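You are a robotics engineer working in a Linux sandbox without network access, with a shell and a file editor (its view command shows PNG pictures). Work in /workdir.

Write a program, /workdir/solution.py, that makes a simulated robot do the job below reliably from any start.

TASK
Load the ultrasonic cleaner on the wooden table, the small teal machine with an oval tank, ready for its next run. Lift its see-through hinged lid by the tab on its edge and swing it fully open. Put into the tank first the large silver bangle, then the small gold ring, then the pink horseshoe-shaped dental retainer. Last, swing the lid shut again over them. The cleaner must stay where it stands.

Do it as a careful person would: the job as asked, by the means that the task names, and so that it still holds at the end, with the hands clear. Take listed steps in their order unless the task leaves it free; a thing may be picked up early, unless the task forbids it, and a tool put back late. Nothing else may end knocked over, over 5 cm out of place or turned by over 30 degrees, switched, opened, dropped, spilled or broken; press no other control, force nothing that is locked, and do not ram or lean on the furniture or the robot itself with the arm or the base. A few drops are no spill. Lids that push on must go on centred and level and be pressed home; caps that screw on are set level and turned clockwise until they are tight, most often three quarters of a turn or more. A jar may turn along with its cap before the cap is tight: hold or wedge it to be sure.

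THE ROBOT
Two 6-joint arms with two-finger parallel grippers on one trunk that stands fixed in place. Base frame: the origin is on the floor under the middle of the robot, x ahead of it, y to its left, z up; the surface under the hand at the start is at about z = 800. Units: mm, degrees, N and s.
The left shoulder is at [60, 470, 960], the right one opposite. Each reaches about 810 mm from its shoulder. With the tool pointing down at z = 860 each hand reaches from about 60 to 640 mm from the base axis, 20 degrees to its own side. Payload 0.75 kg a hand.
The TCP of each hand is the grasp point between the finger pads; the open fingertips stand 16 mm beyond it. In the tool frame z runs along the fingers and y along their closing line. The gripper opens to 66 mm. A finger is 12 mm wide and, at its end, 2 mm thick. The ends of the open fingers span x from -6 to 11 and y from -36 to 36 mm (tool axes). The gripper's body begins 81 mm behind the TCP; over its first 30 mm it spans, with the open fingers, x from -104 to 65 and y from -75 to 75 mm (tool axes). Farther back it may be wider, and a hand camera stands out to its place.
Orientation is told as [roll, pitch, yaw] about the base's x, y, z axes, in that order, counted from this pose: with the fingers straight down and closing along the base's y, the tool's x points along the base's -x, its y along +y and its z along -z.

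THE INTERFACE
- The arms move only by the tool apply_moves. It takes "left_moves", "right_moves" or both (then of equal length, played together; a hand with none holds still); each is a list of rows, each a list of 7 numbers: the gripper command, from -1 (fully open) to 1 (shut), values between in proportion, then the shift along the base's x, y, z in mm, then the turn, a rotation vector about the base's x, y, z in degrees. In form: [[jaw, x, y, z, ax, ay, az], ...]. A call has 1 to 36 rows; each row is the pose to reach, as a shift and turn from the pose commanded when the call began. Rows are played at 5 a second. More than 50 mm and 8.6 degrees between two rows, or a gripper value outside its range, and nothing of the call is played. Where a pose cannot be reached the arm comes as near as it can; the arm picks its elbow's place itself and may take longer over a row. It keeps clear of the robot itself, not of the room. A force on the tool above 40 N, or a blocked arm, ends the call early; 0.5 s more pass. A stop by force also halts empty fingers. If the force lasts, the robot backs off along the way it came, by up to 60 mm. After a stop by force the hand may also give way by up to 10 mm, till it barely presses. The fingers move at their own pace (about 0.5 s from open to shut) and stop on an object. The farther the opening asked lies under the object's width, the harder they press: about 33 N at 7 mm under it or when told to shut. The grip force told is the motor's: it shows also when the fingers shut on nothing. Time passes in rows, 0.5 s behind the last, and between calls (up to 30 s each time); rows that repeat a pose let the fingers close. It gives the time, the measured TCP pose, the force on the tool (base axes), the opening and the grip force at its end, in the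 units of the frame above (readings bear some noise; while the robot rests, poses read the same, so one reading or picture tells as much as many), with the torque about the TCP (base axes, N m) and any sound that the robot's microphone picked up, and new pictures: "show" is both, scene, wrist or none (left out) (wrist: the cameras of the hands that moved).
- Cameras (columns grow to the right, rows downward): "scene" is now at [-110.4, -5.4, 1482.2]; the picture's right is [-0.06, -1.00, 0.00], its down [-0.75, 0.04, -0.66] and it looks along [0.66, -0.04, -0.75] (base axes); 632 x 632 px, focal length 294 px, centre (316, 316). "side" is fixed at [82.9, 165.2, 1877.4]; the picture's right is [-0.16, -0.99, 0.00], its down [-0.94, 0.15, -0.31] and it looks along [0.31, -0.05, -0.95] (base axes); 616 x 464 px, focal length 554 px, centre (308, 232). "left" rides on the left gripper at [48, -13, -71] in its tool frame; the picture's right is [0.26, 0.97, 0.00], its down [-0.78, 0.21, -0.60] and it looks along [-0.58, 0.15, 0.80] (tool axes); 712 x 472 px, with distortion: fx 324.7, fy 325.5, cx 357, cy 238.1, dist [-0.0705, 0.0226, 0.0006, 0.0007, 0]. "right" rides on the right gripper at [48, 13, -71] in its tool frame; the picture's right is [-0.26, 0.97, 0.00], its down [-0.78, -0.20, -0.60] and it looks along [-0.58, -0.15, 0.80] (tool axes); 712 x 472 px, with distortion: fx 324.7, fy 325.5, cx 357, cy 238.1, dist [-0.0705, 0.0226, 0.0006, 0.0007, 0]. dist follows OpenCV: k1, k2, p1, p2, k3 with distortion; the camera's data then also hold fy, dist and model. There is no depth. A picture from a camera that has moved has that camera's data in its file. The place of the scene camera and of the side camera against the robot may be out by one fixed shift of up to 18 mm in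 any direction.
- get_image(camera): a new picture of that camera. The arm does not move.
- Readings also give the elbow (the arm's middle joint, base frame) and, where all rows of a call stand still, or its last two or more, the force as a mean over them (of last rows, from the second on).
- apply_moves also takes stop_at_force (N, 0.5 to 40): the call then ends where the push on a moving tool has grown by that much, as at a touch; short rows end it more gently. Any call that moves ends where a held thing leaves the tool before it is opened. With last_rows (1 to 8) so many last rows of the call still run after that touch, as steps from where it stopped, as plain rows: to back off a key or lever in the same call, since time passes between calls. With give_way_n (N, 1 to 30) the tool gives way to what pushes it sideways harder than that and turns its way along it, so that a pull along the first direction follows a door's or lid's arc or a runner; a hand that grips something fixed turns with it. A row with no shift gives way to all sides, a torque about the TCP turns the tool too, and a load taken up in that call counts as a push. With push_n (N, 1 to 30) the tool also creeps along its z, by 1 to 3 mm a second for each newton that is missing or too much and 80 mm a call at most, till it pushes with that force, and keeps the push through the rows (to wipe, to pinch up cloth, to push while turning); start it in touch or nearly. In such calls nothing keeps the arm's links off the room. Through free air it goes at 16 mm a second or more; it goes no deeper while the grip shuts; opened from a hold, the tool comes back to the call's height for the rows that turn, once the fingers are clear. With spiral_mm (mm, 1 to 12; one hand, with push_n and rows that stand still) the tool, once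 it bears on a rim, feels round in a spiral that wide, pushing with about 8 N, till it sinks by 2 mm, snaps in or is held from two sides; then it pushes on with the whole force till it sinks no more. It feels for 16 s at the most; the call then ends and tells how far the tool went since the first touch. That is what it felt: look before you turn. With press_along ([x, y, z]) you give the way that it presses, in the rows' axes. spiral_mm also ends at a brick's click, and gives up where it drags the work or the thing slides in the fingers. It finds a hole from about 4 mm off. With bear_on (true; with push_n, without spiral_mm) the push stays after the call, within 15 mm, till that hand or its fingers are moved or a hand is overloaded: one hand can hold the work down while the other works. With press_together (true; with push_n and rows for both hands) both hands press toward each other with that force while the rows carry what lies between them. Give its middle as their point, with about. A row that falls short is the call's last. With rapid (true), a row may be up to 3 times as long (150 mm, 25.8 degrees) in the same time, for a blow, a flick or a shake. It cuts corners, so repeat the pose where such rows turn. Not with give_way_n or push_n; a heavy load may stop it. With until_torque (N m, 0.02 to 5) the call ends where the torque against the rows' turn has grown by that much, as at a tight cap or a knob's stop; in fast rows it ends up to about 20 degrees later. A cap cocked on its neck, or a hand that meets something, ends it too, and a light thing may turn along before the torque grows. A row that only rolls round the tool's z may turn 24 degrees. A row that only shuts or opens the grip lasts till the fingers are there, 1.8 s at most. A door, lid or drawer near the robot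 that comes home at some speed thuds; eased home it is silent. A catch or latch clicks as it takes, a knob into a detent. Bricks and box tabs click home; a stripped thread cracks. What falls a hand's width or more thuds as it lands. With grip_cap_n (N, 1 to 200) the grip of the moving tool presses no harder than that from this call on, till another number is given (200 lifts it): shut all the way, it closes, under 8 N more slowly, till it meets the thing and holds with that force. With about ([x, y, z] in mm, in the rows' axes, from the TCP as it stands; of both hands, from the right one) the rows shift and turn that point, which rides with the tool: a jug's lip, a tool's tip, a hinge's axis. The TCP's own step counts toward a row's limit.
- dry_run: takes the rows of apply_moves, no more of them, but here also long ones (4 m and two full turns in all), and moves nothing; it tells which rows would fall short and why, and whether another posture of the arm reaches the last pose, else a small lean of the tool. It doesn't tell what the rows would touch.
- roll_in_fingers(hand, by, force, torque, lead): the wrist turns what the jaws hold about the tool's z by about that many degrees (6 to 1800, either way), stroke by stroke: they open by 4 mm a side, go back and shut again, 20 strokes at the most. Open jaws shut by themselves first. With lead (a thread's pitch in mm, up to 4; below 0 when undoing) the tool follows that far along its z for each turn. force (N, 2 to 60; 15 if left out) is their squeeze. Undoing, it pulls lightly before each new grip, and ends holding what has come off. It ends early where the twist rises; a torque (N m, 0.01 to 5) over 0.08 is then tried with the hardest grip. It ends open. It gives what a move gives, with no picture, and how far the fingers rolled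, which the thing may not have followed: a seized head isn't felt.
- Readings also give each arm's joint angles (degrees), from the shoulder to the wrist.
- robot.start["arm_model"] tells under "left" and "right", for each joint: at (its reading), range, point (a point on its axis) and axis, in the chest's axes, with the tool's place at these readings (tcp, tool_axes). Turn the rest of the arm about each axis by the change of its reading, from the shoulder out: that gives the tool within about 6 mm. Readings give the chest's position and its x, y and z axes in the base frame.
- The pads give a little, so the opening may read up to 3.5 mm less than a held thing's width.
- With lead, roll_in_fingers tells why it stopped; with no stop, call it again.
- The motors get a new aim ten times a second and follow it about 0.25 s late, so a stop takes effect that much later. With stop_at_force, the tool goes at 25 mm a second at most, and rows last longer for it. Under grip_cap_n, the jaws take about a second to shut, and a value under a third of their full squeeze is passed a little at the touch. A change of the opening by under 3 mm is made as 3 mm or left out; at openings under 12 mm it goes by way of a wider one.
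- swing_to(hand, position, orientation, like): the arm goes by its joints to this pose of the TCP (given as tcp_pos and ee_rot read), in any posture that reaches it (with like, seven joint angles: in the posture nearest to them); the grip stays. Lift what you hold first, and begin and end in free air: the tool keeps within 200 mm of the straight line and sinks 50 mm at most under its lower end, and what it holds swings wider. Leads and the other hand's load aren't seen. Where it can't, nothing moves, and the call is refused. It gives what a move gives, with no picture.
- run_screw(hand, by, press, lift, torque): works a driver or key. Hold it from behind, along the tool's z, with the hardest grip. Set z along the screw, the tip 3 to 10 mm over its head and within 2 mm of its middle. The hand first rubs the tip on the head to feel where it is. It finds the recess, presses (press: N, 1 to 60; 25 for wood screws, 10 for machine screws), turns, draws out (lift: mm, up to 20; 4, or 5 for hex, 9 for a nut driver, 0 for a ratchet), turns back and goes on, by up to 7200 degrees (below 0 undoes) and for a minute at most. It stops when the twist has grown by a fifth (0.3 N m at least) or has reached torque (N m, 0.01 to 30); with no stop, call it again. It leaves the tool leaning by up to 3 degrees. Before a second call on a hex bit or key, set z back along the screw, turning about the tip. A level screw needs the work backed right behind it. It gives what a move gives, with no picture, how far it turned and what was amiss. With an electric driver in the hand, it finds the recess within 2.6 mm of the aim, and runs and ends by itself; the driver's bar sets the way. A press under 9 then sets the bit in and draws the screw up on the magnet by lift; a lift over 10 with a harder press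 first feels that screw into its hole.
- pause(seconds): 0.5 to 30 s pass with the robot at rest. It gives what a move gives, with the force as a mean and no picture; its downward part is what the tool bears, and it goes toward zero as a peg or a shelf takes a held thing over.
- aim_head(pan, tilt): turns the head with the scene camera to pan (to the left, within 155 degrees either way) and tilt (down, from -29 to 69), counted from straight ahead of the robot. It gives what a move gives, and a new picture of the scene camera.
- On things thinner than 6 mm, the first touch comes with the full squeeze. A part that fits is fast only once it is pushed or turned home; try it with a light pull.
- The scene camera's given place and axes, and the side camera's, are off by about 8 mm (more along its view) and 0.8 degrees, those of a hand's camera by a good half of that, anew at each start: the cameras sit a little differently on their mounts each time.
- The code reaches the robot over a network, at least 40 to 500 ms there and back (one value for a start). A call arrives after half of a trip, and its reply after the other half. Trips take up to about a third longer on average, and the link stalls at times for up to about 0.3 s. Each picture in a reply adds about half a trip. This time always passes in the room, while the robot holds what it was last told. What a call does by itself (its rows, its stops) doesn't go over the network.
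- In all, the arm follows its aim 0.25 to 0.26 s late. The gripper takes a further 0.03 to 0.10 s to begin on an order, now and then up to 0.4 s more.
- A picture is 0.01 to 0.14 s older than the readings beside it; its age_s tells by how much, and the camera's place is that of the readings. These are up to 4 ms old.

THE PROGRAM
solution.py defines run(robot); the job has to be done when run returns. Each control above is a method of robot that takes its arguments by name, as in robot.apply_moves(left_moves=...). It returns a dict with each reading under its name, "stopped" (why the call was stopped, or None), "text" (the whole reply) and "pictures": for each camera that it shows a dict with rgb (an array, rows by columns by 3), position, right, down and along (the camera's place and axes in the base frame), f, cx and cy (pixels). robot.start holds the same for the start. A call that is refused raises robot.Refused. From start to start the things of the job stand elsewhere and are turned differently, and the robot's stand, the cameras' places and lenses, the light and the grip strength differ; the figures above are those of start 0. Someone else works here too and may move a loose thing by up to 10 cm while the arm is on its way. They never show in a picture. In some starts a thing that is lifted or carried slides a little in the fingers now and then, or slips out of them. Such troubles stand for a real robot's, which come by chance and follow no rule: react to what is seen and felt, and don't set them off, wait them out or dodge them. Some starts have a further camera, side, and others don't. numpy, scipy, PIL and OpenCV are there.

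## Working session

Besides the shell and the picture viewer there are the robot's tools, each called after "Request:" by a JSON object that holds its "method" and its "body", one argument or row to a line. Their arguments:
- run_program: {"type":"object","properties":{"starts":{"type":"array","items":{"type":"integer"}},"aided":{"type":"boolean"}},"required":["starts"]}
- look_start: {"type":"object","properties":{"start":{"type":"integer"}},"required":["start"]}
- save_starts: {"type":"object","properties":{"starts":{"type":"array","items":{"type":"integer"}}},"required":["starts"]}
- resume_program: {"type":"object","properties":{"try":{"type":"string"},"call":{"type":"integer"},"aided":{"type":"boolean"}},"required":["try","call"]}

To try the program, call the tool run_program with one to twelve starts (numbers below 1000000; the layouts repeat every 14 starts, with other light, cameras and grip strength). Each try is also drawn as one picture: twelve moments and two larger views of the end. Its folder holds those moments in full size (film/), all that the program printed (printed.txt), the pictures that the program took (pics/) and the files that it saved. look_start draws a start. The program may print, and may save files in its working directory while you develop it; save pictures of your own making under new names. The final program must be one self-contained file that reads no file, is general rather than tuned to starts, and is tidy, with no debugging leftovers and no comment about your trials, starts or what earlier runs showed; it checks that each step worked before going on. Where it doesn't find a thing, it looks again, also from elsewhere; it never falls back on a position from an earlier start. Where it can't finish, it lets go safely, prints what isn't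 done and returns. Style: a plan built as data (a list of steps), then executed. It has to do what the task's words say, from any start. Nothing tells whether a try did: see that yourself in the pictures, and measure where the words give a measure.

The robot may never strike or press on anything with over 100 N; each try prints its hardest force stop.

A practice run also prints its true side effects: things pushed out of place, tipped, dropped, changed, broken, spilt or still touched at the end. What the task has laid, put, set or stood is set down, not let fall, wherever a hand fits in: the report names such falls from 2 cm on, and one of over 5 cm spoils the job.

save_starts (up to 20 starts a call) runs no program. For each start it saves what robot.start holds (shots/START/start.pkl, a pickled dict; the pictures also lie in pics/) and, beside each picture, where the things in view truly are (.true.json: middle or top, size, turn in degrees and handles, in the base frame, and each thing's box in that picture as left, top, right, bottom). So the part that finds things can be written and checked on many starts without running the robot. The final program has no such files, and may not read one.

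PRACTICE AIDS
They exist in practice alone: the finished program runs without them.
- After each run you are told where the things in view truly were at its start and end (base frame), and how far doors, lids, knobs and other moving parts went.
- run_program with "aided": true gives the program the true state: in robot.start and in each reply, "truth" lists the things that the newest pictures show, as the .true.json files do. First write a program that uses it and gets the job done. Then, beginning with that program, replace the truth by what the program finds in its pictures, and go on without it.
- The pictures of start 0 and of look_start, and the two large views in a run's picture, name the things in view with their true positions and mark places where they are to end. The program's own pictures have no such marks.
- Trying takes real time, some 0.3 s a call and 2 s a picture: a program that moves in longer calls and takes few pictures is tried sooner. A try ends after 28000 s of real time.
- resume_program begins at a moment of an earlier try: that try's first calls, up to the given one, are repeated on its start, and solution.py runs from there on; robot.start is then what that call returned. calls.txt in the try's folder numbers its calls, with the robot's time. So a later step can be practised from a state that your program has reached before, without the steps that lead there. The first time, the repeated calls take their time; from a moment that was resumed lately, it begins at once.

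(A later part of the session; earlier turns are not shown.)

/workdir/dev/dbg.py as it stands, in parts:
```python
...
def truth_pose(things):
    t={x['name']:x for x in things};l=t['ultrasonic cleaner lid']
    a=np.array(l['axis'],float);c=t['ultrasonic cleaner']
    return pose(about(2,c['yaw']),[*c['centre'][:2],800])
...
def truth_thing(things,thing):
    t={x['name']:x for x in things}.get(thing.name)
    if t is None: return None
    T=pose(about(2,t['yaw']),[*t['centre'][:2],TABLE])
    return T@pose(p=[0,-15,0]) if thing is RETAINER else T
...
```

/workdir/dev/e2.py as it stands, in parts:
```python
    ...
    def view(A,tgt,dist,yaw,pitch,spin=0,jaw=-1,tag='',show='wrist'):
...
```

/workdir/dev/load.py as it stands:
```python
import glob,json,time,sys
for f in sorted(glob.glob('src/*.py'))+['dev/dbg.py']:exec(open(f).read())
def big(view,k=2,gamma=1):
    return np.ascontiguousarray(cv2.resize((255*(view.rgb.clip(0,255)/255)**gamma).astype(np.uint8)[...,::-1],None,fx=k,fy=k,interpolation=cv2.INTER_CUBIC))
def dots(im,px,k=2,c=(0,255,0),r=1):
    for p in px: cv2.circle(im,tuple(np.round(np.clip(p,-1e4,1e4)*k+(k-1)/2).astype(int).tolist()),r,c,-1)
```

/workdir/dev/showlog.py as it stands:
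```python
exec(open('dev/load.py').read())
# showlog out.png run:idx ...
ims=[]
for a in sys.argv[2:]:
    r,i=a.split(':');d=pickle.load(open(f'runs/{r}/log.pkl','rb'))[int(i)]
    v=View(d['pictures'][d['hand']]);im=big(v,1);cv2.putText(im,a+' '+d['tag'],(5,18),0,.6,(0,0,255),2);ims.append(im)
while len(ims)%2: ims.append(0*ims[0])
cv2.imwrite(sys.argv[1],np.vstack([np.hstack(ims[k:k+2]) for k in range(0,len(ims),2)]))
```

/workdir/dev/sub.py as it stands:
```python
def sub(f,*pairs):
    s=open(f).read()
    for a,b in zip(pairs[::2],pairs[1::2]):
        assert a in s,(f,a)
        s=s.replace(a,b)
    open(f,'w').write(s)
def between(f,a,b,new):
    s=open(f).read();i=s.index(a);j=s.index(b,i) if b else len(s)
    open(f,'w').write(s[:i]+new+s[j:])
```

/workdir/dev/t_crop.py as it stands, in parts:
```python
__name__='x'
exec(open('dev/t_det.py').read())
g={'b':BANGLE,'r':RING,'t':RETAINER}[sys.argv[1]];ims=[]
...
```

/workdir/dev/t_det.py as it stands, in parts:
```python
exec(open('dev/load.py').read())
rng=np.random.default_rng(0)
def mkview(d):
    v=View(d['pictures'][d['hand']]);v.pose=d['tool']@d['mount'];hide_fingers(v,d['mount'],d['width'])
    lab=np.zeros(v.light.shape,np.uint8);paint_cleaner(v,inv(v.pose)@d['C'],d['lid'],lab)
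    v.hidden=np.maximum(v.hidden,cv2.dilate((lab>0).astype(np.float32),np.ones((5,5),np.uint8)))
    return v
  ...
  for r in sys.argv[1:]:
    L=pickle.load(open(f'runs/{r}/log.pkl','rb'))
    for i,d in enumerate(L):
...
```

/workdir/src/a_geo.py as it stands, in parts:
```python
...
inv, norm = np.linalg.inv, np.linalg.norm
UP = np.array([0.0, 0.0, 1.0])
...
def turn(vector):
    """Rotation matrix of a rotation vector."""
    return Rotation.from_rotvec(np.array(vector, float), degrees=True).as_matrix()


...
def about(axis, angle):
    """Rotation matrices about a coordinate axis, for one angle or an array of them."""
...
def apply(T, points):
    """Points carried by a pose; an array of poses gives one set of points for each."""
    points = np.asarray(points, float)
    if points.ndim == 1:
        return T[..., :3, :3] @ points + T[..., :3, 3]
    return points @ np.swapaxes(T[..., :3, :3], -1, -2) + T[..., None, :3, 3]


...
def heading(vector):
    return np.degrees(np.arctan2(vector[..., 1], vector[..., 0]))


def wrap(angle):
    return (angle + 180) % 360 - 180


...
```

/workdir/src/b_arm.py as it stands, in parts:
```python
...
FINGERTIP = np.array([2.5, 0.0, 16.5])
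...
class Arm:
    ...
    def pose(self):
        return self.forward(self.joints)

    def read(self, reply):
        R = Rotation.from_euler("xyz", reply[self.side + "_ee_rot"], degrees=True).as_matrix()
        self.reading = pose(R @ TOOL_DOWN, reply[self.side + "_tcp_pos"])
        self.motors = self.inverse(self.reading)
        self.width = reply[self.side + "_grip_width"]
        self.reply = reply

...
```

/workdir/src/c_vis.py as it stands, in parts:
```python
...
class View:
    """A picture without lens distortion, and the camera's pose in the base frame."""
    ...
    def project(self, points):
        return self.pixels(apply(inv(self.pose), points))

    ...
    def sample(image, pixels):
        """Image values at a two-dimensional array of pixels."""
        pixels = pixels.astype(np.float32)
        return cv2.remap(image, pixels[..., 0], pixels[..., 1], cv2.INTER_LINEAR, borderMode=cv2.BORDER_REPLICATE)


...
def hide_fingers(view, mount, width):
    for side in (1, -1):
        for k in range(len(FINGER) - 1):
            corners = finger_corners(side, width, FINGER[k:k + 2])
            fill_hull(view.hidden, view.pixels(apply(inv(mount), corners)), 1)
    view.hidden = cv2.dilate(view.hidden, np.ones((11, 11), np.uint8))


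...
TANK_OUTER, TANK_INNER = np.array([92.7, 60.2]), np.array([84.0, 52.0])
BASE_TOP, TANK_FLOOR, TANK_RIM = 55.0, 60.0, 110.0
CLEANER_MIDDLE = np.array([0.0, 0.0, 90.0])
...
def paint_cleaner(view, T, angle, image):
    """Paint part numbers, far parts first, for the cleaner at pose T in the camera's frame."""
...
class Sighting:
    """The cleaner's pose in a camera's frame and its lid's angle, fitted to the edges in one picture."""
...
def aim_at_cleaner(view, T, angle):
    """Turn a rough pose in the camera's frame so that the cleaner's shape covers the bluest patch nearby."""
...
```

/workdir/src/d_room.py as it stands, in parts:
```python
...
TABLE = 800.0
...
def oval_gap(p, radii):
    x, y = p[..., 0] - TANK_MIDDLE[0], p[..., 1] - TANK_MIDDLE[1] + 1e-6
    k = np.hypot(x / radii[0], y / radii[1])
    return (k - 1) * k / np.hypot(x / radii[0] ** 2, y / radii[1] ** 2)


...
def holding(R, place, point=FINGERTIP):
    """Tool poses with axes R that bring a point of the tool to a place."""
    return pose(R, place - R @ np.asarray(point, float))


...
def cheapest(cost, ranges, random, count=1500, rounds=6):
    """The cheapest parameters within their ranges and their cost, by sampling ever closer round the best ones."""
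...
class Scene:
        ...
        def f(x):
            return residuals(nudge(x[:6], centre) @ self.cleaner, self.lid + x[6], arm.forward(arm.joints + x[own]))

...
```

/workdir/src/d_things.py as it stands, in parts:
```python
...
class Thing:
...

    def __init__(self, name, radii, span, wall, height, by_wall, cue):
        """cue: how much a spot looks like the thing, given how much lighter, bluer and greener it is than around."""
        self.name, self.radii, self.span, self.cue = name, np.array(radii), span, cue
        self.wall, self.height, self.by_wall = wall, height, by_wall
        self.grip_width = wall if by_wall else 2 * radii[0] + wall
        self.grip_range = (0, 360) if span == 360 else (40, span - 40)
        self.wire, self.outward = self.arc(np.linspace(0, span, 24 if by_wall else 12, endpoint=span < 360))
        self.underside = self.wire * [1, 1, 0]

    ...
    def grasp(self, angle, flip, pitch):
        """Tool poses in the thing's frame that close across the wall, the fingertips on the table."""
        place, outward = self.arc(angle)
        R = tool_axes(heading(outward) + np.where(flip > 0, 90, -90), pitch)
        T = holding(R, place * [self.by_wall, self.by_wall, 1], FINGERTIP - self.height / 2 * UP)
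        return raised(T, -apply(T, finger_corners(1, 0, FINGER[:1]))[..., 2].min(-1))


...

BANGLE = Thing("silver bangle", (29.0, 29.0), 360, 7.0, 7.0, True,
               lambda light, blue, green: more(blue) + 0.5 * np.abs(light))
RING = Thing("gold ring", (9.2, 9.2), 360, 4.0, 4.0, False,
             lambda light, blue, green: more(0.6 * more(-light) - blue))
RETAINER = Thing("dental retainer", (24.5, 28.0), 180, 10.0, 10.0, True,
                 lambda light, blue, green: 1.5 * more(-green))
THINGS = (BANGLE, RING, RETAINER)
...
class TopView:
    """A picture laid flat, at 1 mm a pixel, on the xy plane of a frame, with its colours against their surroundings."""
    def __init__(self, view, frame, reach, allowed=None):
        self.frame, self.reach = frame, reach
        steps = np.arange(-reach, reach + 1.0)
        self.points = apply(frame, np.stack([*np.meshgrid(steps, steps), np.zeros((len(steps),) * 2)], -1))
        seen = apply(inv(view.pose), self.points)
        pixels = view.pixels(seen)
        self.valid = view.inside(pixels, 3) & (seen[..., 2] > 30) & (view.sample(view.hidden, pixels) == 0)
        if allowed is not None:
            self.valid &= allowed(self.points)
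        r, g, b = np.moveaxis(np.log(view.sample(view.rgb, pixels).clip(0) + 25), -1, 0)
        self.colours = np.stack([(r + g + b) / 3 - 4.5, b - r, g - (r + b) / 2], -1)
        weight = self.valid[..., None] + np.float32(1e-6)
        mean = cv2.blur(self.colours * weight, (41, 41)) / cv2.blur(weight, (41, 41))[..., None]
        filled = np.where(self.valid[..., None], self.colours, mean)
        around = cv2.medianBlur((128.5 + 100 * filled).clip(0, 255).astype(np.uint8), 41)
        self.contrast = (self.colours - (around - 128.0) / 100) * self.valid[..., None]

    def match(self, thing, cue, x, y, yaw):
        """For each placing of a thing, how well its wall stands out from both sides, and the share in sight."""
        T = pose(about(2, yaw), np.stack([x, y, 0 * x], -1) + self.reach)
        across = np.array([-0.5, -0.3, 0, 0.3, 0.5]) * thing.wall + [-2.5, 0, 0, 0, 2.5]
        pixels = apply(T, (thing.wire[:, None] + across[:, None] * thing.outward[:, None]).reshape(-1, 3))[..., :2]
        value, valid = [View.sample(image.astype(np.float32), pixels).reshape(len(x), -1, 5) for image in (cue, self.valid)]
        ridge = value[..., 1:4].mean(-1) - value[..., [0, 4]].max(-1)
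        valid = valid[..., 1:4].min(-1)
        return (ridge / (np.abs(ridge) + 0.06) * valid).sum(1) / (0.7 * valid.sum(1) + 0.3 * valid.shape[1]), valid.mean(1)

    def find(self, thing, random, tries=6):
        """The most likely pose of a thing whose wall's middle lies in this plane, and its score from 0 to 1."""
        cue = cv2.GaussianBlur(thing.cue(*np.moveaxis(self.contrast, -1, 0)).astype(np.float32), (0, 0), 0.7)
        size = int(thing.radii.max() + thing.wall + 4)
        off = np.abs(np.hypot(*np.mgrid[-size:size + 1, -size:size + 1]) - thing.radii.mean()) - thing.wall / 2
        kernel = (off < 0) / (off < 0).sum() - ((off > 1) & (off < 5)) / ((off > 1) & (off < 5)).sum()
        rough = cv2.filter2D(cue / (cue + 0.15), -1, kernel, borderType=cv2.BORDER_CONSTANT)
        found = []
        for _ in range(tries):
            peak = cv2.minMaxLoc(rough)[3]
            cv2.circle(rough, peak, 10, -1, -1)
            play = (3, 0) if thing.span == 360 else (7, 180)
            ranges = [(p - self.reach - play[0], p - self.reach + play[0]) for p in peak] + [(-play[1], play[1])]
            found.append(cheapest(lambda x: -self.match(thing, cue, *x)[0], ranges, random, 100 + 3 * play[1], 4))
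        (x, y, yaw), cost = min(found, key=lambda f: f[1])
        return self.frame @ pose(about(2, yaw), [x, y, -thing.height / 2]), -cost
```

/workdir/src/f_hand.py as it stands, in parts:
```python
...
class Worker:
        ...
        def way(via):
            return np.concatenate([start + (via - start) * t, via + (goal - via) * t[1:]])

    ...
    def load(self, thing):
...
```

View /workdir/v/a.png

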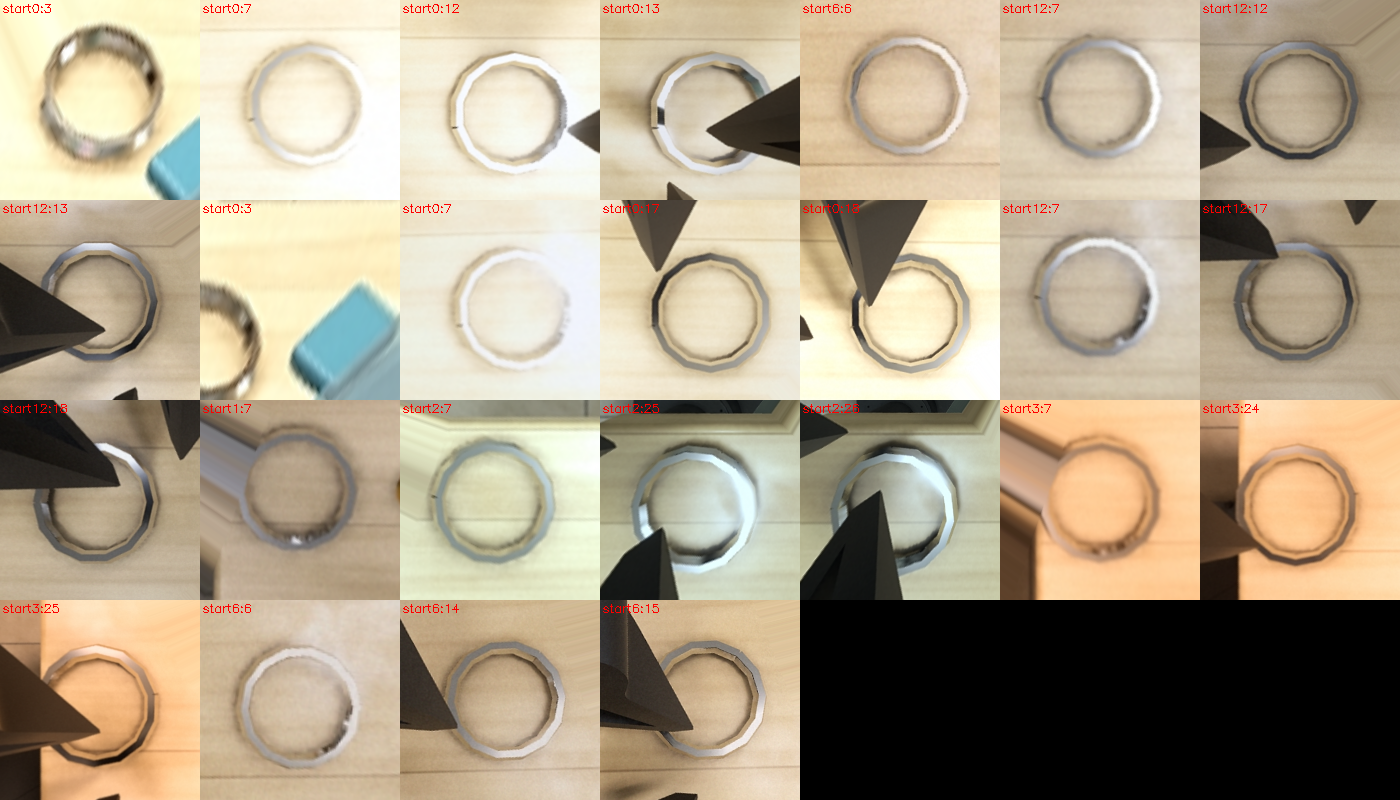

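```bash
cd /workdir && cat > /tmp/ed.py <<'E'
exec(open('dev/sub.py').read())
between('src/d_things.py','        self.contrast = ',None,'''        self.contrast = (self.colours - (around - 128.0) / 100) * self.valid[..., None]
        dy, dx = np.gradient(cv2.GaussianBlur(filled.astype(np.float32), (0, 0), 0.6), axis=(0, 1))
        inner = cv2.erode(self.valid.astype(np.uint8), np.ones((5, 5), np.uint8))
        energy, along, across = [cv2.GaussianBlur(product.sum(-1) * inner, (0, 0), 1.3)
                                 for product in (dx * dx + dy * dy, dx * dx - dy * dy, 2 * dx * dy)]
        grain = 3 * np.median(energy[inner > 0]) + 1e-6 if inner.any() else 1
        self.edges = np.stack([along, across], -1) / (energy + grain)[..., None]

    def match(self, thing, cue, x, y, yaw):
        """For each placing of a thing, how well its wall stands out in colour and how well the edges run along it."""
        T = pose(about(2, yaw), np.stack([x, y, 0 * x], -1) + self.reach)
        across = np.array([-0.5, -0.3, 0, 0.3, 0.5]) * thing.wall + [-2.5, 0, 0, 0, 2.5]
        pixels = apply(T, (thing.wire[:, None] + across[:, None] * thing.outward[:, None]).reshape(-1, 3))[..., :2]
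        samples = View.sample(np.dstack([cue, self.valid, self.edges]).astype(np.float32), pixels)
        value, valid, cosine, sine = np.moveaxis(samples.reshape(len(x), -1, 5, 4), -1, 0)
        ridge = value[..., 1:4].mean(-1) - value[..., [0, 4]].max(-1)
        double = 2 * np.radians(heading(thing.outward) + yaw[:, None])
        edge = cosine[..., 1:4].mean(-1) * np.cos(double) + sine[..., 1:4].mean(-1) * np.sin(double)
        valid = valid[..., 1:4].min(-1)
        score = thing.colourful * ridge / (np.abs(ridge) + 0.06) + (1 - thing.colourful) * edge
        return (score * valid).sum(1) / (0.7 * valid.sum(1) + 0.3 * valid.shape[1])

    def find(self, thing, random, tries=5):
        """The most likely pose of a thing whose wall's middle lies in this plane, and its score from 0 to 1."""
        cue = cv2.GaussianBlur(thing.cue(*np.moveaxis(self.contrast, -1, 0)).astype(np.float32), (0, 0), 0.7)
        size = int(thing.radii.max() + thing.wall + 4)
        y, x = np.mgrid[-size:size + 1, -size:size + 1]
        off, double = np.abs(np.hypot(x, y) - thing.radii.mean()) - thing.wall / 2, 2 * np.arctan2(y, x)
        wall, beside = [(mask / mask.sum()) for mask in (off < 0, (off > 1) & (off < 5))]
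        layers = [(2 * thing.colourful * cue / (cue + 0.15), wall - beside),
                  ((1 - thing.colourful) * self.edges[..., 0], wall * np.cos(double)),
                  ((1 - thing.colourful) * self.edges[..., 1], wall * np.sin(double))]
        rough = sum(cv2.filter2D(image, -1, kernel, borderType=cv2.BORDER_CONSTANT) for image, kernel in layers)
        found = []
        for _ in range(tries):
            peak = cv2.minMaxLoc(rough)[3]
            cv2.circle(rough, peak, 10, -1, -1)
            play = (3, 0) if thing.span == 360 else (7, 180)
            ranges = [(p - self.reach - play[0], p - self.reach + play[0]) for p in peak] + [(-play[1], play[1])]
            found.append(cheapest(lambda x: -self.match(thing, cue, *x), ranges, random, 100 + 3 * play[1], 4))
        (x, y, yaw), cost = min(found, key=lambda f: f[1])
        return self.frame @ pose(about(2, yaw), [x, y, -thing.height / 2]), -cost
''')
sub('src/d_things.py','by_wall, cue):','by_wall, colourful, cue):','        self.wall, self.height, self.by_wall = wall, height, by_wall','        self.wall, self.height, self.by_wall, self.colourful = wall, height, by_wall, colourful',
'(29.0, 29.0), 360, 7.0, 7.0, True,','(28.3, 28.3), 360, 7.0, 7.0, True, 0.25,','4.0, 4.0, False,','4.0, 4.0, False, 0.5,','10.0, 10.0, True,','10.0, 10.0, True, 0.6,')
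E
python3 /tmp/ed.py
cat >> dev/t_det.py <<'E'
E
cat > dev/t_det2.py <<'E'
__name__='x'
exec(open('dev/t_det.py').read())
R={g.name:[] for g in THINGS}
for r in sys.argv[1:]:
    L=pickle.load(open(f'runs/{r}/log.pkl','rb'))
    for i,d in enumerate(L):
        if not d['tag']: continue
        v=mkview(d)
        for g in THINGS:
            if g.name not in d['lying']: continue
            if d['tag']=='survey': f=pose(p=[500,0,TABLE+g.height/2]);reach=340
            else: f=pose(p=[*d['tool'][:2,3],TABLE+g.height/2]);reach=130
            tv=TopView(v,f,reach,lambda p:norm(p-v.pose[:3,3],axis=-1)<560);T,s=tv.find(g,rng)
            Tt=d['lying'][g.name]
            p=np.round(apply(inv(f)@Tt,g.wire)[:,:2]+reach).astype(int);ins=((p>=0)&(p<=2*reach)).all(1);p=p.clip(0,2*reach);vis=(tv.valid[p[:,1],p[:,0]]&ins).mean()
            R[g.name].append((norm((T-Tt)[:2,3])<25,round(s,2),round(vis,1),f'{r[1:3]}_{r[9:]}:{i}'))
for n,x in R.items():
    print(n);print(' hits',[a[1:] for a in sorted(x,key=lambda a:a[1]) if a[0]][:14]);print(' false',[a[1:] for a in sorted(x,key=lambda a:-a[1]) if not a[0]][:8]);print(' missed',[a[1:] for a in x if not a[0] and a[2]>.5])
E
OMP_NUM_THREADS=1 python3 dev/t_det2.py 008_start0 008_start6 008_start12 009_start0 009_start12 010_start1 010_start2 010_start3 010_start6 | sed 's/np.float..//g'
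```

```text
silver bangle
 hits [((0.44), (0.5), '10_3:3'), ((0.63), (1.0), '09_0:7'), ((0.65), (0.8), '10_3:7'), ((0.66), (0.8), '10_2:26'), ((0.67), (0.8), '08_0:13'), ((0.67), (0.9), '10_2:25'), ((0.69), (0.8), '10_6:15'), ((0.7), (1.0), '08_0:7'), ((0.71), (0.9), '10_1:7'), ((0.73), (0.8), '09_12:18'), ((0.74), (0.9), '10_6:14'), ((0.75), (0.8), '09_0:18'), ((0.75), (1.0), '09_12:7'), ((0.76), (1.0), '08_0:12')]
 false [((0.54), (0.0), '10_3:6'), ((0.53), (0.0), '08_12:6'), ((0.5), (0.0), '09_12:6'), ((0.46), (0.0), '08_0:3'), ((0.46), (0.0), '10_2:2'), ((0.45), (0.0), '08_6:3'), ((0.43), (0.0), '10_1:6'), ((0.39), (0.0), '10_1:3')]
 missed []
gold ring
 hits [((0.49), (0.2), '08_12:7'), ((0.71), (1.0), '09_0:6'), ((0.71), (0.6), '09_12:7'), ((0.73), (0.6), '10_6:6'), ((0.75), (1.0), '08_0:6'), ((0.79), (0.8), '08_0:7'), ((0.79), (1.0), '10_3:7'), ((0.81), (1.0), '09_0:7'), ((0.83), (1.0), '10_6:22'), ((0.87), (1.0), '08_6:6'), ((0.87), (1.0), '10_6:21'), ((0.88), (1.0), '08_12:20'), ((0.89), (1.0), '08_12:19'), ((0.9), (1.0), '09_12:25')]
 false [((0.5), (0.0), '10_3:6'), ((0.48), (0.0), '10_2:7'), ((0.47), (0.0), '10_2:3'), ((0.44), (0.0), '08_6:2'), ((0.43), (0.0), '10_1:2'), ((0.42), (0.0), '08_12:12'), ((0.42), (0.0), '08_12:13'), ((0.41), (0.0), '10_3:2')]
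 missed []
dental retainer
 hits [((0.39), (0.3), '08_0:3'), ((0.48), (0.0), '10_3:7'), ((0.5), (0.4), '10_2:3'), ((0.51), (0.4), '08_12:3'), ((0.59), (0.5), '09_12:3'), ((0.65), (0.7), '10_6:29'), ((0.66), (1.0), '10_6:2'), ((0.68), (1.0), '08_6:2'), ((0.68), (0.7), '09_12:31'), ((0.7), (0.8), '09_12:32'), ((0.71), (0.8), '09_0:32'), ((0.72), (1.0), '09_0:2'), ((0.72), (0.8), '10_2:40'), ((0.73), (0.8), '08_0:27')]
 false [((0.51), (0.0), '10_3:6'), ((0.5), (0.0), '09_12:17'), ((0.49), (0.0), '08_12:6'), ((0.49), (0.0), '08_12:13'), ((0.49), (0.0), '09_12:6'), ((0.49), (0.0), '10_1:6'), ((0.48), (0.0), '08_12:12'), ((0.48), (0.0), '09_0:18')]
 missed []
```

```bash
cd /workdir && cat > /tmp/ed.py <<'E'
exec(open('dev/sub.py').read())
sub('src/d_things.py',"""        return (score * valid).sum(1) / (0.7 * valid.sum(1) + 0.3 * valid.shape[1])
""","""        score = np.sort(score * valid + 0.25 * (1 - valid), 1)
        return 0.6 * score.mean(1) + 0.4 * score[:, :score.shape[1] // 2].mean(1)
""",'10.0, 10.0, True, 0.6,','10.0, 10.0, True, 0.75,',
"""        T = holding(R, place * [self.by_wall, self.by_wall, 1], FINGERTIP - self.height / 2 * UP)
""","""        toward_low_corner = 5 * np.sign(pitch) * (1 - np.exp(-np.abs(pitch) / 18))
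        T = holding(R, place * self.by_wall) @ pose(p=np.multiply.outer(toward_low_corner, [-1, 0, 0]))
""")
E
python3 /tmp/ed.py
OMP_NUM_THREADS=1 python3 dev/t_det2.py 008_start0 008_start6 008_start12 009_start0 009_start12 010_start1 010_start2 010_start3 010_start6 | sed 's/np.float..//g'
cat > dev/t_scene.py <<'E'
exec(open('dev/load.py').read())
rng=np.random.default_rng(0)
def places(view):
    top=TopView(view,pose(p=[500,0,TABLE+70]),450)
    blue=cv2.resize(top.colours[...,1].astype(np.float32),None,fx=.2,fy=.2,interpolation=cv2.INTER_AREA)
    P=top.points[2::5,2::5]
    wood=np.median(blue[70:110,60:130]);blue=np.clip(blue-wood-.35,0,.4)
    r=5*np.hypot(*np.mgrid[-32:33,-32:33]);a,b=r<95,(r>125)&(r<160)
    m=cv2.filter2D(blue,-1,a/a.sum()-b/b.sum());m[(np.abs(P[:180,:180,0]-500)>260)|(np.abs(P[:180,:180,1])>320)]=-1
    out=[]
    for k in range(2):
        _,s,_,pk=cv2.minMaxLoc(m);out.append((P[pk[1],pk[0]],s));cv2.circle(m,pk,30,-1,-1)
    return out
for n in range(34):
    s=pickle.load(open(f'shots/{n}/start.pkl','rb'));v=View(s['pictures']['scene'])
    tr=json.load(open(glob.glob(f'shots/{n}/**/*scene.true.json',recursive=True)[0]))
    tr=tr if isinstance(tr,list) else tr['things']
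    C=truth_pose(tr);o=places(v)
    out='%d cl %s %.2f next %.2f'%(n,(o[0][0]-C[:3,3])[:2],o[0][1],o[1][1])
    lab=np.zeros(v.light.shape,np.uint8);paint_cleaner(v,inv(v.pose)@C,0,lab);v.hidden=cv2.dilate((lab>0).astype(np.float32),np.ones((5,5),np.uint8))
    tv=TopView(v,pose(p=[500,0,TABLE+3]),350,lambda p:np.abs(p[...,0]-500)<240)
    for g in THINGS:
        T,sc=tv.find(g,rng);Tt=truth_thing(tr,g)
        out+=' | %s %.2f %s'%(g.name[-6:],sc,'hidden' if Tt is None else 'HIT' if norm((T-Tt)[:2,3])<35 else '---')
    print(out)
E
OMP_NUM_THREADS=1 python3 dev/t_scene.py
```

```text
silver bangle
 hits [((0.35), (0.5), '10_3:3'), ((0.53), (0.8), '10_3:7'), ((0.54), (0.8), '10_2:26'), ((0.55), (0.8), '08_0:13'), ((0.56), (0.9), '10_2:25'), ((0.56), (0.8), '10_6:15'), ((0.57), (1.0), '09_0:7'), ((0.58), (0.8), '09_12:18'), ((0.6), (0.9), '10_1:7'), ((0.62), (0.8), '10_3:25'), ((0.63), (0.8), '08_12:13'), ((0.65), (0.9), '10_6:14'), ((0.66), (0.8), '09_0:18'), ((0.68), (1.0), '08_0:7')]
 false [((0.37), (0.0), '10_3:6'), ((0.36), (0.0), '08_12:6'), ((0.35), (0.0), '09_12:6'), ((0.34), (0.0), '08_0:3'), ((0.34), (0.0), '08_6:3'), ((0.34), (0.0), '10_2:2'), ((0.32), (0.0), '10_2:3'), ((0.3), (0.0), '10_3:2')]
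 missed []
gold ring
 hits [((0.36), (0.2), '08_12:7'), ((0.5), (0.6), '09_12:7'), ((0.51), (0.6), '10_6:6'), ((0.64), (0.8), '08_0:7'), ((0.66), (1.0), '09_0:6'), ((0.72), (1.0), '08_0:6'), ((0.75), (1.0), '10_3:7'), ((0.79), (1.0), '09_0:7'), ((0.8), (1.0), '10_6:22'), ((0.85), (1.0), '10_6:21'), ((0.86), (1.0), '08_6:6'), ((0.87), (1.0), '08_12:20'), ((0.88), (1.0), '08_12:19'), ((0.89), (1.0), '10_1:7')]
 false [((0.36), (0.0), '10_2:7'), ((0.36), (0.0), '10_3:6'), ((0.35), (0.0), '08_6:2'), ((0.35), (0.0), '10_2:3'), ((0.34), (0.0), '10_1:2'), ((0.33), (0.0), '08_12:12'), ((0.33), (0.0), '08_12:13'), ((0.32), (0.0), '10_3:2')]
 missed []
dental retainer
 hits [((0.32), (0.3), '08_0:3'), ((0.33), (0.2), '09_0:3'), ((0.35), (0.0), '10_3:7'), ((0.36), (0.4), '10_2:3'), ((0.37), (0.4), '08_12:3'), ((0.42), (0.5), '09_12:3'), ((0.53), (0.7), '09_12:31'), ((0.54), (0.7), '10_6:29'), ((0.56), (0.8), '09_12:32'), ((0.59), (1.0), '10_6:2'), ((0.6), (0.8), '10_2:40'), ((0.61), (0.8), '08_12:27'), ((0.63), (1.0), '08_6:2'), ((0.64), (0.8), '08_0:26')]
 false [((0.39), (0.0), '08_12:13'), ((0.39), (0.0), '10_3:6'), ((0.38), (0.0), '08_12:12'), ((0.38), (0.0), '09_12:17'), ((0.37), (0.0), '09_12:6'), ((0.37), (0.0), '10_1:7'), ((0.37), (0.0), '10_3:24'), ((0.37), (0.0), '10_3:25')]
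 missed []
0 cl [-50. -13.] 0.01 next 0.00 | bangle 0.79 HIT | d ring 0.62 HIT | tainer 0.42 HIT
1 cl [-41. -14.] 0.05 next 0.01 | bangle 0.63 HIT | d ring 0.82 HIT | tainer 0.63 HIT
2 cl [-42. -10.] 0.05 next 0.01 | bangle 0.74 HIT | d ring 0.68 HIT | tainer 0.49 HIT
3 cl [-39.  -5.] 0.00 next 0.00 | bangle 0.60 HIT | d ring 0.70 HIT | tainer 0.59 HIT
4 cl [-52.   3.] 0.06 next 0.00 | bangle 0.60 HIT | d ring 0.73 HIT | tainer 0.56 HIT
5 cl [-44.  13.] 0.03 next 0.00 | bangle 0.74 HIT | d ring 0.70 HIT | tainer 0.51 HIT
6 cl [-50.   1.] 0.04 next 0.01 | bangle 0.67 HIT | d ring 0.45 HIT | tainer 0.44 HIT
7 cl [-48.  15.] 0.03 next 0.00 | bangle 0.74 HIT | d ring 0.61 HIT | tainer 0.48 HIT
8 cl [-84.  -7.] 0.00 next 0.00 | bangle 0.74 HIT | d ring 0.66 HIT | tainer 0.48 HIT
9 cl [-20.  11.] 0.08 next 0.01 | bangle 0.83 HIT | d ring 0.67 HIT | tainer 0.56 HIT
10 cl [-78. -24.] 0.00 next 0.00 | bangle 0.50 HIT | d ring 0.60 HIT | tainer 0.29 HIT
11 cl [-16.   2.] 0.10 next 0.01 | bangle 0.66 HIT | d ring 0.78 HIT | tainer 0.61 HIT
12 cl [-14.  -3.] 0.13 next 0.03 | bangle 0.83 HIT | d ring 0.78 HIT | tainer 0.63 HIT
13 cl [-45.  10.] 0.07 next 0.02 | bangle 0.83 HIT | d ring 0.63 HIT | tainer 0.34 HIT
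14 cl [-10.   2.] 0.07 next 0.02 | bangle 0.81 HIT | d ring 0.76 HIT | tainer 0.66 HIT
15 cl [-21. -29.] 0.05 next 0.01 | bangle 0.74 HIT | d ring 0.83 HIT | tainer 0.54 HIT
16 cl [-52. -10.] 0.04 next 0.00 | bangle 0.78 HIT | d ring 0.70 HIT | tainer 0.52 HIT
17 cl [-54.  25.] 0.01 next 0.00 | bangle 0.79 HIT | d ring 0.76 HIT | tainer 0.66 HIT
18 cl [-57.   8.] 0.02 next 0.00 | bangle 0.70 HIT | d ring 0.67 HIT | tainer 0.49 HIT
19 cl [-39.   3.] 0.05 next 0.01 | bangle 0.75 HIT | d ring 0.68 HIT | tainer 0.45 HIT
20 cl [-65.   1.] 0.04 next 0.01 | bangle 0.80 HIT | d ring 0.52 HIT | tainer 0.42 HIT
21 cl [-68.  20.] 0.02 next 0.00 | bangle 0.78 HIT | d ring 0.73 HIT | tainer 0.45 HIT
22 cl [-94. -17.] 0.01 next 0.00 | bangle 0.56 HIT | d ring 0.69 HIT | tainer 0.59 HIT
23 cl [-60.  -9.] 0.03 next 0.00 | bangle 0.65 HIT | d ring 0.62 HIT | tainer 0.45 HIT
24 cl [-58.  -4.] 0.04 next 0.01 | bangle 0.76 HIT | d ring 0.80 HIT | tainer 0.67 HIT
25 cl [-56.  17.] 0.01 next 0.00 | bangle 0.72 HIT | d ring 0.77 HIT | tainer 0.53 HIT
26 cl [-19.  12.] 0.07 next 0.01 | bangle 0.81 HIT | d ring 0.82 HIT | tainer 0.60 HIT
27 cl [-65.  -5.] 0.03 next 0.00 | bangle 0.70 HIT | d ring 0.71 HIT | tainer 0.43 HIT
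28 cl [-55.   7.] 0.02 next 0.00 | bangle 0.83 HIT | d ring 0.66 HIT | tainer 0.50 HIT
29 cl [-86.  -9.] 0.02 next 0.00 | bangle 0.70 HIT | d ring 0.75 HIT | tainer 0.44 HIT
30 cl [-47. -10.] 0.10 next 0.02 | bangle 0.78 HIT | d ring 0.75 HIT | tainer 0.53 ---
31 cl [-59.  25.] 0.01 next 0.00 | bangle 0.65 HIT | d ring 0.75 HIT | tainer 0.65 HIT
32 cl [-32.  -2.] 0.10 next 0.01 | bangle 0.63 HIT | d ring 0.74 HIT | tainer 0.58 HIT
33 cl [-24.  -2.] 0.08 next 0.03 | bangle 0.79 HIT | d ring 0.79 HIT | tainer 0.59 HIT
```

```bash
cd /workdir && cat > /tmp/ed.py <<'E'
exec(open('dev/sub.py').read())
between('src/c_vis.py','def aim_at_cleaner',None,'''def aim_at_cleaner(view, T, angle, reach=18):
    """Turn a rough pose in the camera's frame so that the cleaner's shape covers the bluest patch nearby.

    Gives that pose and how well it matches."""
    labels = np.zeros(view.light.shape, np.uint8)
    blueness = paint_cleaner(view, T, angle, labels)[2]

    def small(image):
        return cv2.resize(image.astype(np.float32), None, fx=0.25, fy=0.25, interpolation=cv2.INTER_AREA)

    shape = small(np.minimum(blueness[labels], 2))
    near = cv2.dilate((shape > 0).astype(np.uint8), np.ones((15, 15), np.uint8)) > 0
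    if not near.any():
        return T, 0.0
    shape = np.where(near, shape - shape[near].mean(), 0).astype(np.float32)
    blue = np.clip(view.blue, -0.9, 0.4)
    blue = small((blue - blue[view.hidden == 0].mean()) * (1 - view.hidden))
    _, match, _, peak = cv2.minMaxLoc(cv2.matchTemplate(np.pad(blue, reach), shape, cv2.TM_CCORR))
    right, down = np.degrees((np.array(peak) - reach) * 4 / view.focal)
    return pose(turn([-down, right, 0])) @ T, match / (norm(shape) + 1e-6)


FINE_FIT = (6, 2, 4), (12, 8, 6, 4, 3, 3)
ROUGH_FIT = (20, 6, 4), (24, 24, 16, 12, 8, 6, 4, 3, 3)


def search_cleaner(view, place, angle):
    """The best sighting of a cleaner that stands on the table near a place, turned any way."""
    eye, guesses = view.pose[:3, 3], []
    for yaw in range(0, 360, 15):
        T = pose(about(2, yaw), place)
        for reach in (40, 8):
            aimed, match = aim_at_cleaner(view, inv(view.pose) @ T, angle, reach)
            ray = apply(view.pose @ aimed, CLEANER_MIDDLE) - eye
            T[:2, 3] = eye[:2] + ray[:2] * (place[2] + CLEANER_MIDDLE[2] - eye[2]) / min(ray[2], -1)
        guesses.append((match, T))
    guesses.sort(key=lambda guess: -guess[0])
    sightings = [Sighting(view, inv(view.pose) @ T, angle, *ROUGH_FIT) for _, T in guesses[:8]]
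    return max(sightings, key=lambda seen: seen.share * seen.count)
''')
E
python3 /tmp/ed.py
sed -i 's/blue=np.clip(blue-wood-.35,0,.4)/blue=np.clip(blue-wood-.1,0,.3)/; s/for g in THINGS:/for g in ():/' dev/t_scene.py; OMP_NUM_THREADS=1 python3 dev/t_scene.py | paste - - 
cat > dev/t_search.py <<'E'
exec(open('dev/load.py').read())
rng=np.random.default_rng(0)
for r in sys.argv[1:]:
    L=pickle.load(open(f'runs/{r}/log.pkl','rb'))
    for i in (0,1,4,5):
        d=L[i];v=View(d['pictures'][d['hand']]);v.pose=d['tool']@d['mount'];hide_fingers(v,d['mount'],d['width'])
        C=L[-1]['C'] if len(L)<9 else L[8]['C']
        t0=time.time();s=search_cleaner(v,np.r_[C[:2,3]+rng.uniform(-70,70,2),TABLE],0);T=v.pose@s.pose
        print(r,i,'%.2f'%s.share,s.count,T[:3,3]-C[:3,3],'%.1f'%wrap(heading(T[:3,0])-heading(C[:3,0])),'%.1fs'%(time.time()-t0))
E
OMP_NUM_THREADS=1 python3 dev/t_search.py 008_start0 008_start6 009_start0 009_start12 010_start1 010_start2 010_start3 010_start6
```

```text
0 cl [-20.  12.] 0.08 next 0.02	1 cl [-11. -14.] 0.19 next 0.04
2 cl [-12. -10.] 0.19 next 0.03	3 cl [-9. 10.] 0.06 next 0.01
4 cl [-37.   3.] 0.25 next 0.01	5 cl [-14.  18.] 0.18 next 0.01
6 cl [-20.   6.] 0.18 next 0.03	7 cl [-3.  0.] 0.18 next 0.02
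8 cl [-14.   3.] 0.10 next 0.02	9 cl [10. 11.] 0.23 next 0.03
10 cl [-23.  -4.] 0.06 next 0.02	11 cl [-11.   2.] 0.23 next 0.07
12 cl [-9. -8.] 0.25 next 0.07	13 cl [-25.  10.] 0.20 next 0.05
14 cl [ 10. -13.] 0.22 next 0.02	15 cl [  4. -29.] 0.18 next 0.05
16 cl [-2. -5.] 0.16 next 0.04	17 cl [-24.  -5.] 0.12 next 0.02
18 cl [-22.   8.] 0.16 next 0.01	19 cl [-14.   8.] 0.21 next 0.01
20 cl [-35.   6.] 0.18 next 0.02	21 cl [-33.  -5.] 0.15 next 0.02
22 cl [-29.  -7.] 0.10 next 0.01	23 cl [-30.   1.] 0.17 next 0.01
24 cl [-28.   1.] 0.18 next 0.02	25 cl [-31.  17.] 0.11 next 0.01
26 cl [ 1. 12.] 0.23 next 0.02	27 cl [-45.   0.] 0.14 next 0.03
28 cl [-15.   7.] 0.12 next 0.03	29 cl [-51.  -4.] 0.10 next 0.02
30 cl [-37. -10.] 0.23 next 0.07	31 cl [-39.  -5.] 0.11 next 0.02
32 cl [-22.  -2.] 0.25 next 0.06	33 cl [-4. -2.] 0.22 next 0.04
008_start0 0 0.78 231 [-12.6 -15.9   2.5] -1.1 0.6s
008_start0 1 0.72 228 [ 1.6 -0.4  3.3] -0.0 0.5s
008_start0 4 0.82 342 [  3.9 -23.9  -2.6] -1.1 0.5s
008_start0 5 0.85 325 [-3.4  0.3  0.2] -0.0 0.5s
008_start6 0 0.88 292 [-1.7  9.5 -1.8] -2.5 0.5s
008_start6 1 0.77 255 [-6.9 -1.3  1.2] -2.6 0.5s
008_start6 4 0.82 337 [-11.9   2.6  -1.9] 1.9 0.5s
008_start6 5 0.38 115 [-10.4  51.8   5.9] 99.2 0.5s
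009_start0 0 0.75 224 [-16.2 -20.2   3.8] -0.0 0.5s
009_start0 1 0.82 315 [-11.7 -17.5   7.4] 2.3 0.5s
009_start0 4 0.87 348 [  0.3 -28.1  -1.8] -0.2 0.5s
009_start0 5 0.88 325 [-1.4 -0.3 -1.1] -0.1 0.5s
009_start12 0 0.94 361 [ 2.1 -8.   3. ] 1.8 0.4s
009_start12 1 0.89 326 [-1.1 -1.4  0.1] 1.5 0.5s
009_start12 4 0.92 351 [-1.   3.4  0.8] -3.7 0.6s
009_start12 5 0.90 354 [-1.3  0.7 -0.2] -0.2 0.5s
010_start1 0 0.91 386 [ -3.3 -13.5   6. ] 0.8 0.5s
010_start1 1 0.92 346 [0.  2.3 0.2] 0.1 0.5s
010_start1 4 0.90 336 [9.3 7.2 0.6] 4.7 0.6s
010_start1 5 0.97 361 [1.5 1.9 0.7] 0.3 0.5s
010_start2 0 0.92 367 [  2.8 -12.1   2.3] -0.2 0.5s
010_start2 1 0.88 346 [ 3.  -2.1  0.9] 0.1 0.5s
010_start2 4 0.90 325 [5.3 0.2 1. ] 0.2 0.5s
010_start2 5 0.92 354 [ 3.6 -1.9 -1.7] 0.7 0.5s
010_start3 0 0.86 347 [-4.  -7.8  2.4] 1.7 0.6s
010_start3 1 0.80 346 [ 1.3  0.5 -0.3] 1.4 0.4s
010_start3 4 0.83 283 [ 2.2 -0.1 -1.5] -2.3 0.4s
010_start3 5 0.81 348 [-1.   1.1 -0.8] -0.4 0.5s
010_start6 0 0.90 279 [ 3.5  9.7 -3. ] -2.6 0.5s
010_start6 1 0.83 311 [0.  0.2 0.3] -2.2 0.6s
010_start6 4 0.83 307 [-6.8  1.6 -3. ] 1.9 0.5s
010_start6 5 0.82 293 [ 1.  -2.7  0.3] -0.3 0.4s
```

```bash
cd /workdir && cat > dev/t_tank.py <<'E'
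exec(open('dev/load.py').read())
rng=np.random.default_rng(0);ims=[]
def in_tank(C,eye):
    e=apply(inv(C),eye)
    def f(p):
        p=apply(inv(C),p);t=(TANK_RIM-p[...,2:])/(e[2]-p[...,2:])
        return (oval_gap(p,TANK_INNER)<2)&(oval_gap(p+(e-p)*t,TANK_INNER)<-2)
    return f
for r in sys.argv[1:]:
    L=pickle.load(open(f'runs/{r}/log.pkl','rb'));n=0
    for i,d in enumerate(L):
        if len(d['loaded'])==n: continue
        n=len(d['loaded'])
        v=View(d['pictures'][d['hand']]);v.pose=d['tool']@d['mount'];hide_fingers(v,d['mount'],d['width'])
        C=d['C'];out=''
        s=np.arange(-100,100,.5);f=C@pose(p=[0,15,TANK_FLOOR+3]);P=apply(f,np.stack([*np.meshgrid(s,s[60:-60]),np.zeros((280,400))],-1))
        im=np.ascontiguousarray(v.sample(v.rgb,v.project(P)).clip(0,255).astype(np.uint8)[...,::-1])
        for g in THINGS:
            tv=TopView(v,C@pose(p=[0,15,TANK_FLOOR+g.height/2]),95,in_tank(C,v.pose[:3,3]));T,sc=tv.find(g,rng)
            out+=' | %s %.2f'%(g.name[-6:],sc)
            if g.name in d['loaded']: out+=' %s'%((inv(C)@T-d['loaded'][g.name])[:2,3])
            if sc>.4: dots(im,apply(inv(f)@T,g.wire)[:,:2]*2+[200,140],1,(0,255,0))
        cv2.putText(im,f'{r}:{i} n={n}',(2,12),0,.45,(0,0,255),1);ims.append(im)
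        print(r,i,out)
while len(ims)%4: ims.append(0*ims[0])
cv2.imwrite('v/a.png',np.vstack([np.hstack(ims[k:k+4]) for k in range(0,len(ims),4)]))
E
OMP_NUM_THREADS=1 python3 dev/t_tank.py 008_start0 008_start12 009_start0 009_start12 010_start2 010_start3
```

```text
008_start0 18  | bangle 0.79 [ 1.7 -0.1] | d ring 0.15 | tainer 0.22
008_start0 25  | bangle 0.77 [ 1.3 -0.5] | d ring 0.30 [-25.3 -58.5] | tainer 0.25
008_start0 32  | bangle 0.54 [ 2. -2.] | d ring 0.10 [ 49.3 -17.8] | tainer 0.59 [-4.   0.1]
008_start12 18  | bangle 0.62 [-1.5 -1.4] | d ring 0.31 | tainer 0.22
008_start12 25  | bangle 0.67 [-0.7 -0.4] | d ring 0.89 [-1.   2.5] | tainer 0.19
008_start12 32  | bangle 0.57 [-2.3  2.2] | d ring 0.86 [-1.   3.8] | tainer 0.70 [-0.8  3.7]
009_start0 23  | bangle 0.69 [-2.3  1. ] | d ring 0.30 | tainer 0.18
009_start0 30  | bangle 0.57 [-1.7  1.7] | d ring 0.30 [62.1  0.3] | tainer 0.18
009_start0 37  | bangle 0.43 [-7.1  1.2] | d ring 0.16 [-22.5  -4.1] | tainer 0.48 [-7.1  4.8]
009_start12 23  | bangle 0.71 [1.8 0.1] | d ring 0.30 | tainer 0.25
009_start12 30  | bangle 0.67 [1.9 0.5] | d ring 0.90 [0.8 0.7] | tainer 0.21
009_start12 37  | bangle 0.47 [1.3 0.6] | d ring 0.87 [-0.1  0.8] | tainer 0.71 [-1.5 -3.4]
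010_start2 31  | bangle 0.40 [-2.7 -2.8] | d ring 0.13 | tainer 0.23
010_start2 38  | bangle 0.76 [-2.1 -0.7] | d ring 0.08 [-60.7 -57.7] | tainer 0.24
010_start2 45  | bangle 0.60 [-3.3 -0.4] | d ring 0.06 [-60.5 -11.9] | tainer 0.68 [2.2 4.7]
010_start3 30  | bangle 0.49 [ 3.  -1.7] | d ring 0.29 | tainer 0.17
```

View /workdir/v/a.png

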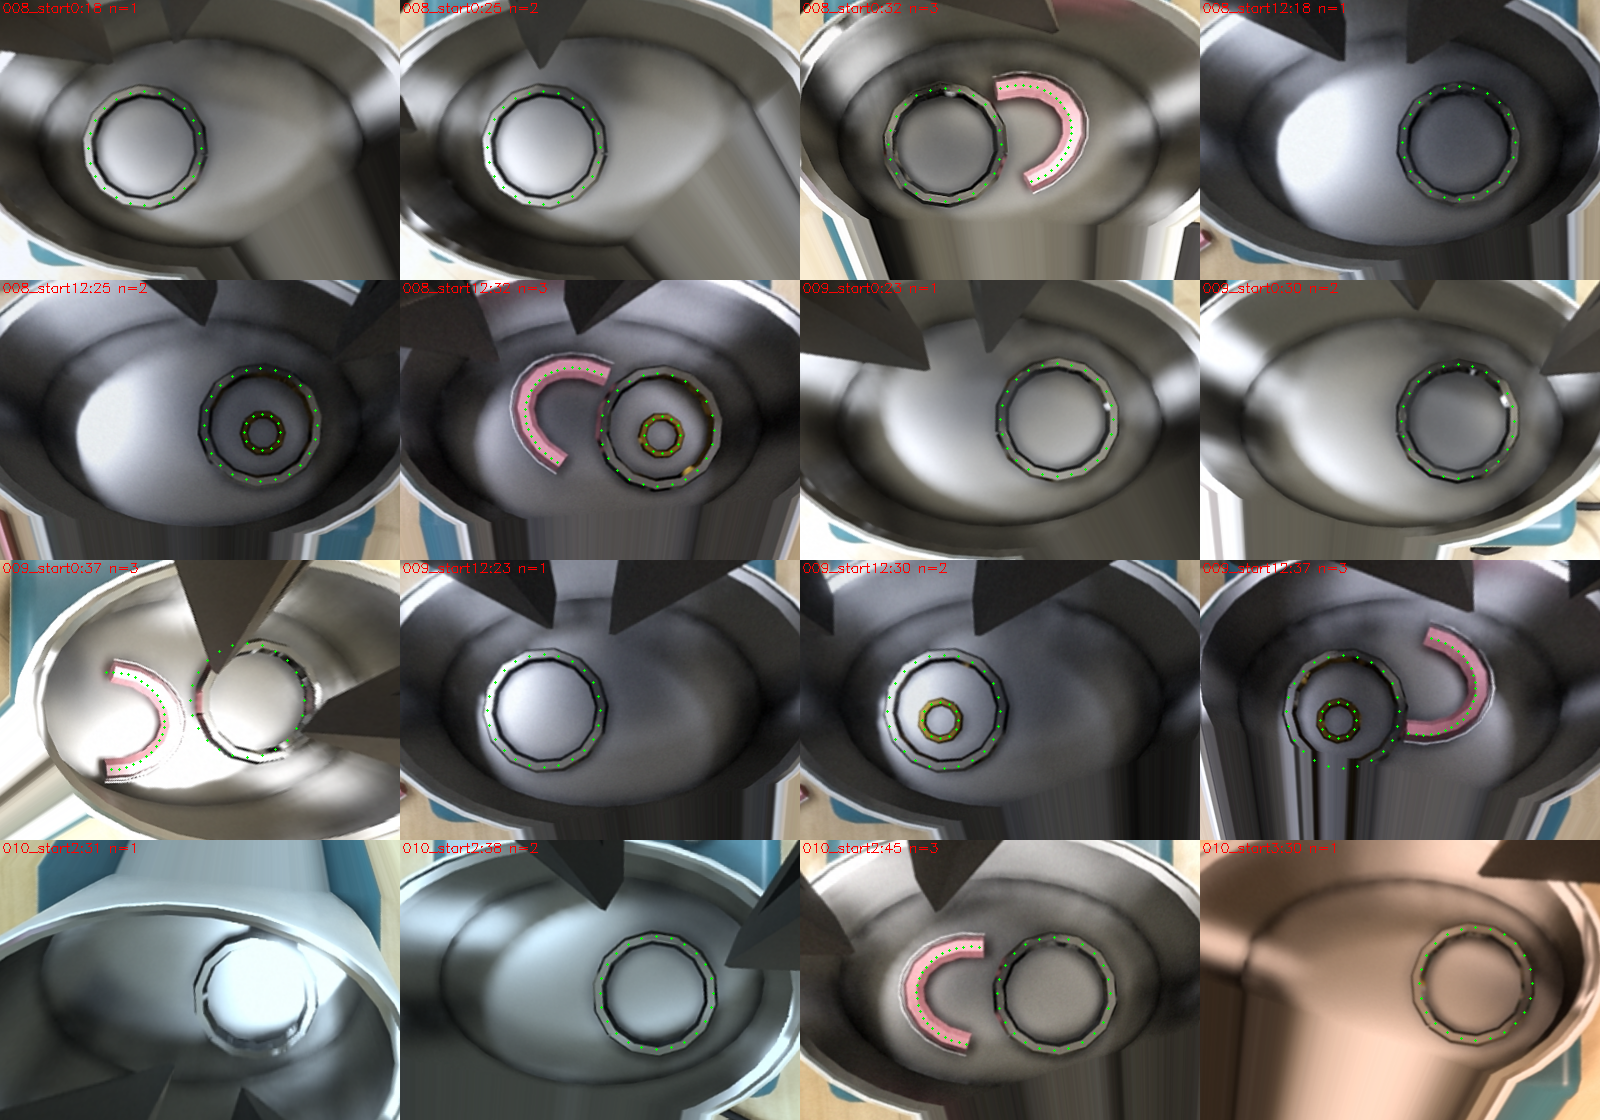

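```bash
cd /workdir && OMP_NUM_THREADS=1 python3 dev/showlog.py v/a.png 010_start6:9 010_start6:10 010_start6:11 010_start6:12; python3 - <<'E'
import pickle,numpy as np
np.set_printoptions(precision=1,suppress=True)
L=pickle.load(open('/workdir/runs/010_start6/log.pkl','rb'))
for d in L[8:14]: print(d['time'],d['width'],d['motors'],d['tool'][:3,3])
E
sed -n 36,52p runs/010_start6/calls.txt
```

```text
94.3 65.7 [ 39.6  49.8  34.2  20.   79.4 124.4] [496.6  18.7 963.4]
97.0 65.7 [ 40.5  51.7  35.1  20.   76.9 124.4] [494.6   8.9 938.5]
105.2 31.5 [ 40.6  52.3  36.8  21.6  73.9 122.7] [494.4   1.9 926.3]
109.2 65.5 [ 40.6  52.2  36.8  21.6  74.  122.7] [494.4   2.1 927. ]
112.5 65.9 [ 39.1  47.2  38.2  22.   77.3 122. ] [493.8  20.6 969.2]
121.1 65.5 [45.  26.  46.9 -1.2 93.9 -0.8] [ 432.4  104.  1093.4]
36 99.7 s apply_moves
37 101.9 s apply_moves
38 103.2 s apply_moves
39 104.2 s swing_to
40 105.2 s apply_moves
41 106.5 s apply_moves
42 108.3 s apply_moves
43 109.2 s apply_moves
44 111.5 s apply_moves
45 112.5 s apply_moves
46 116.5 s apply_moves
47 120.1 s apply_moves
48 121.1 s apply_moves
49 129.8 s apply_moves
50 131.1 s apply_moves
51 134.6 s apply_moves
52 138.0 s apply_moves
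```

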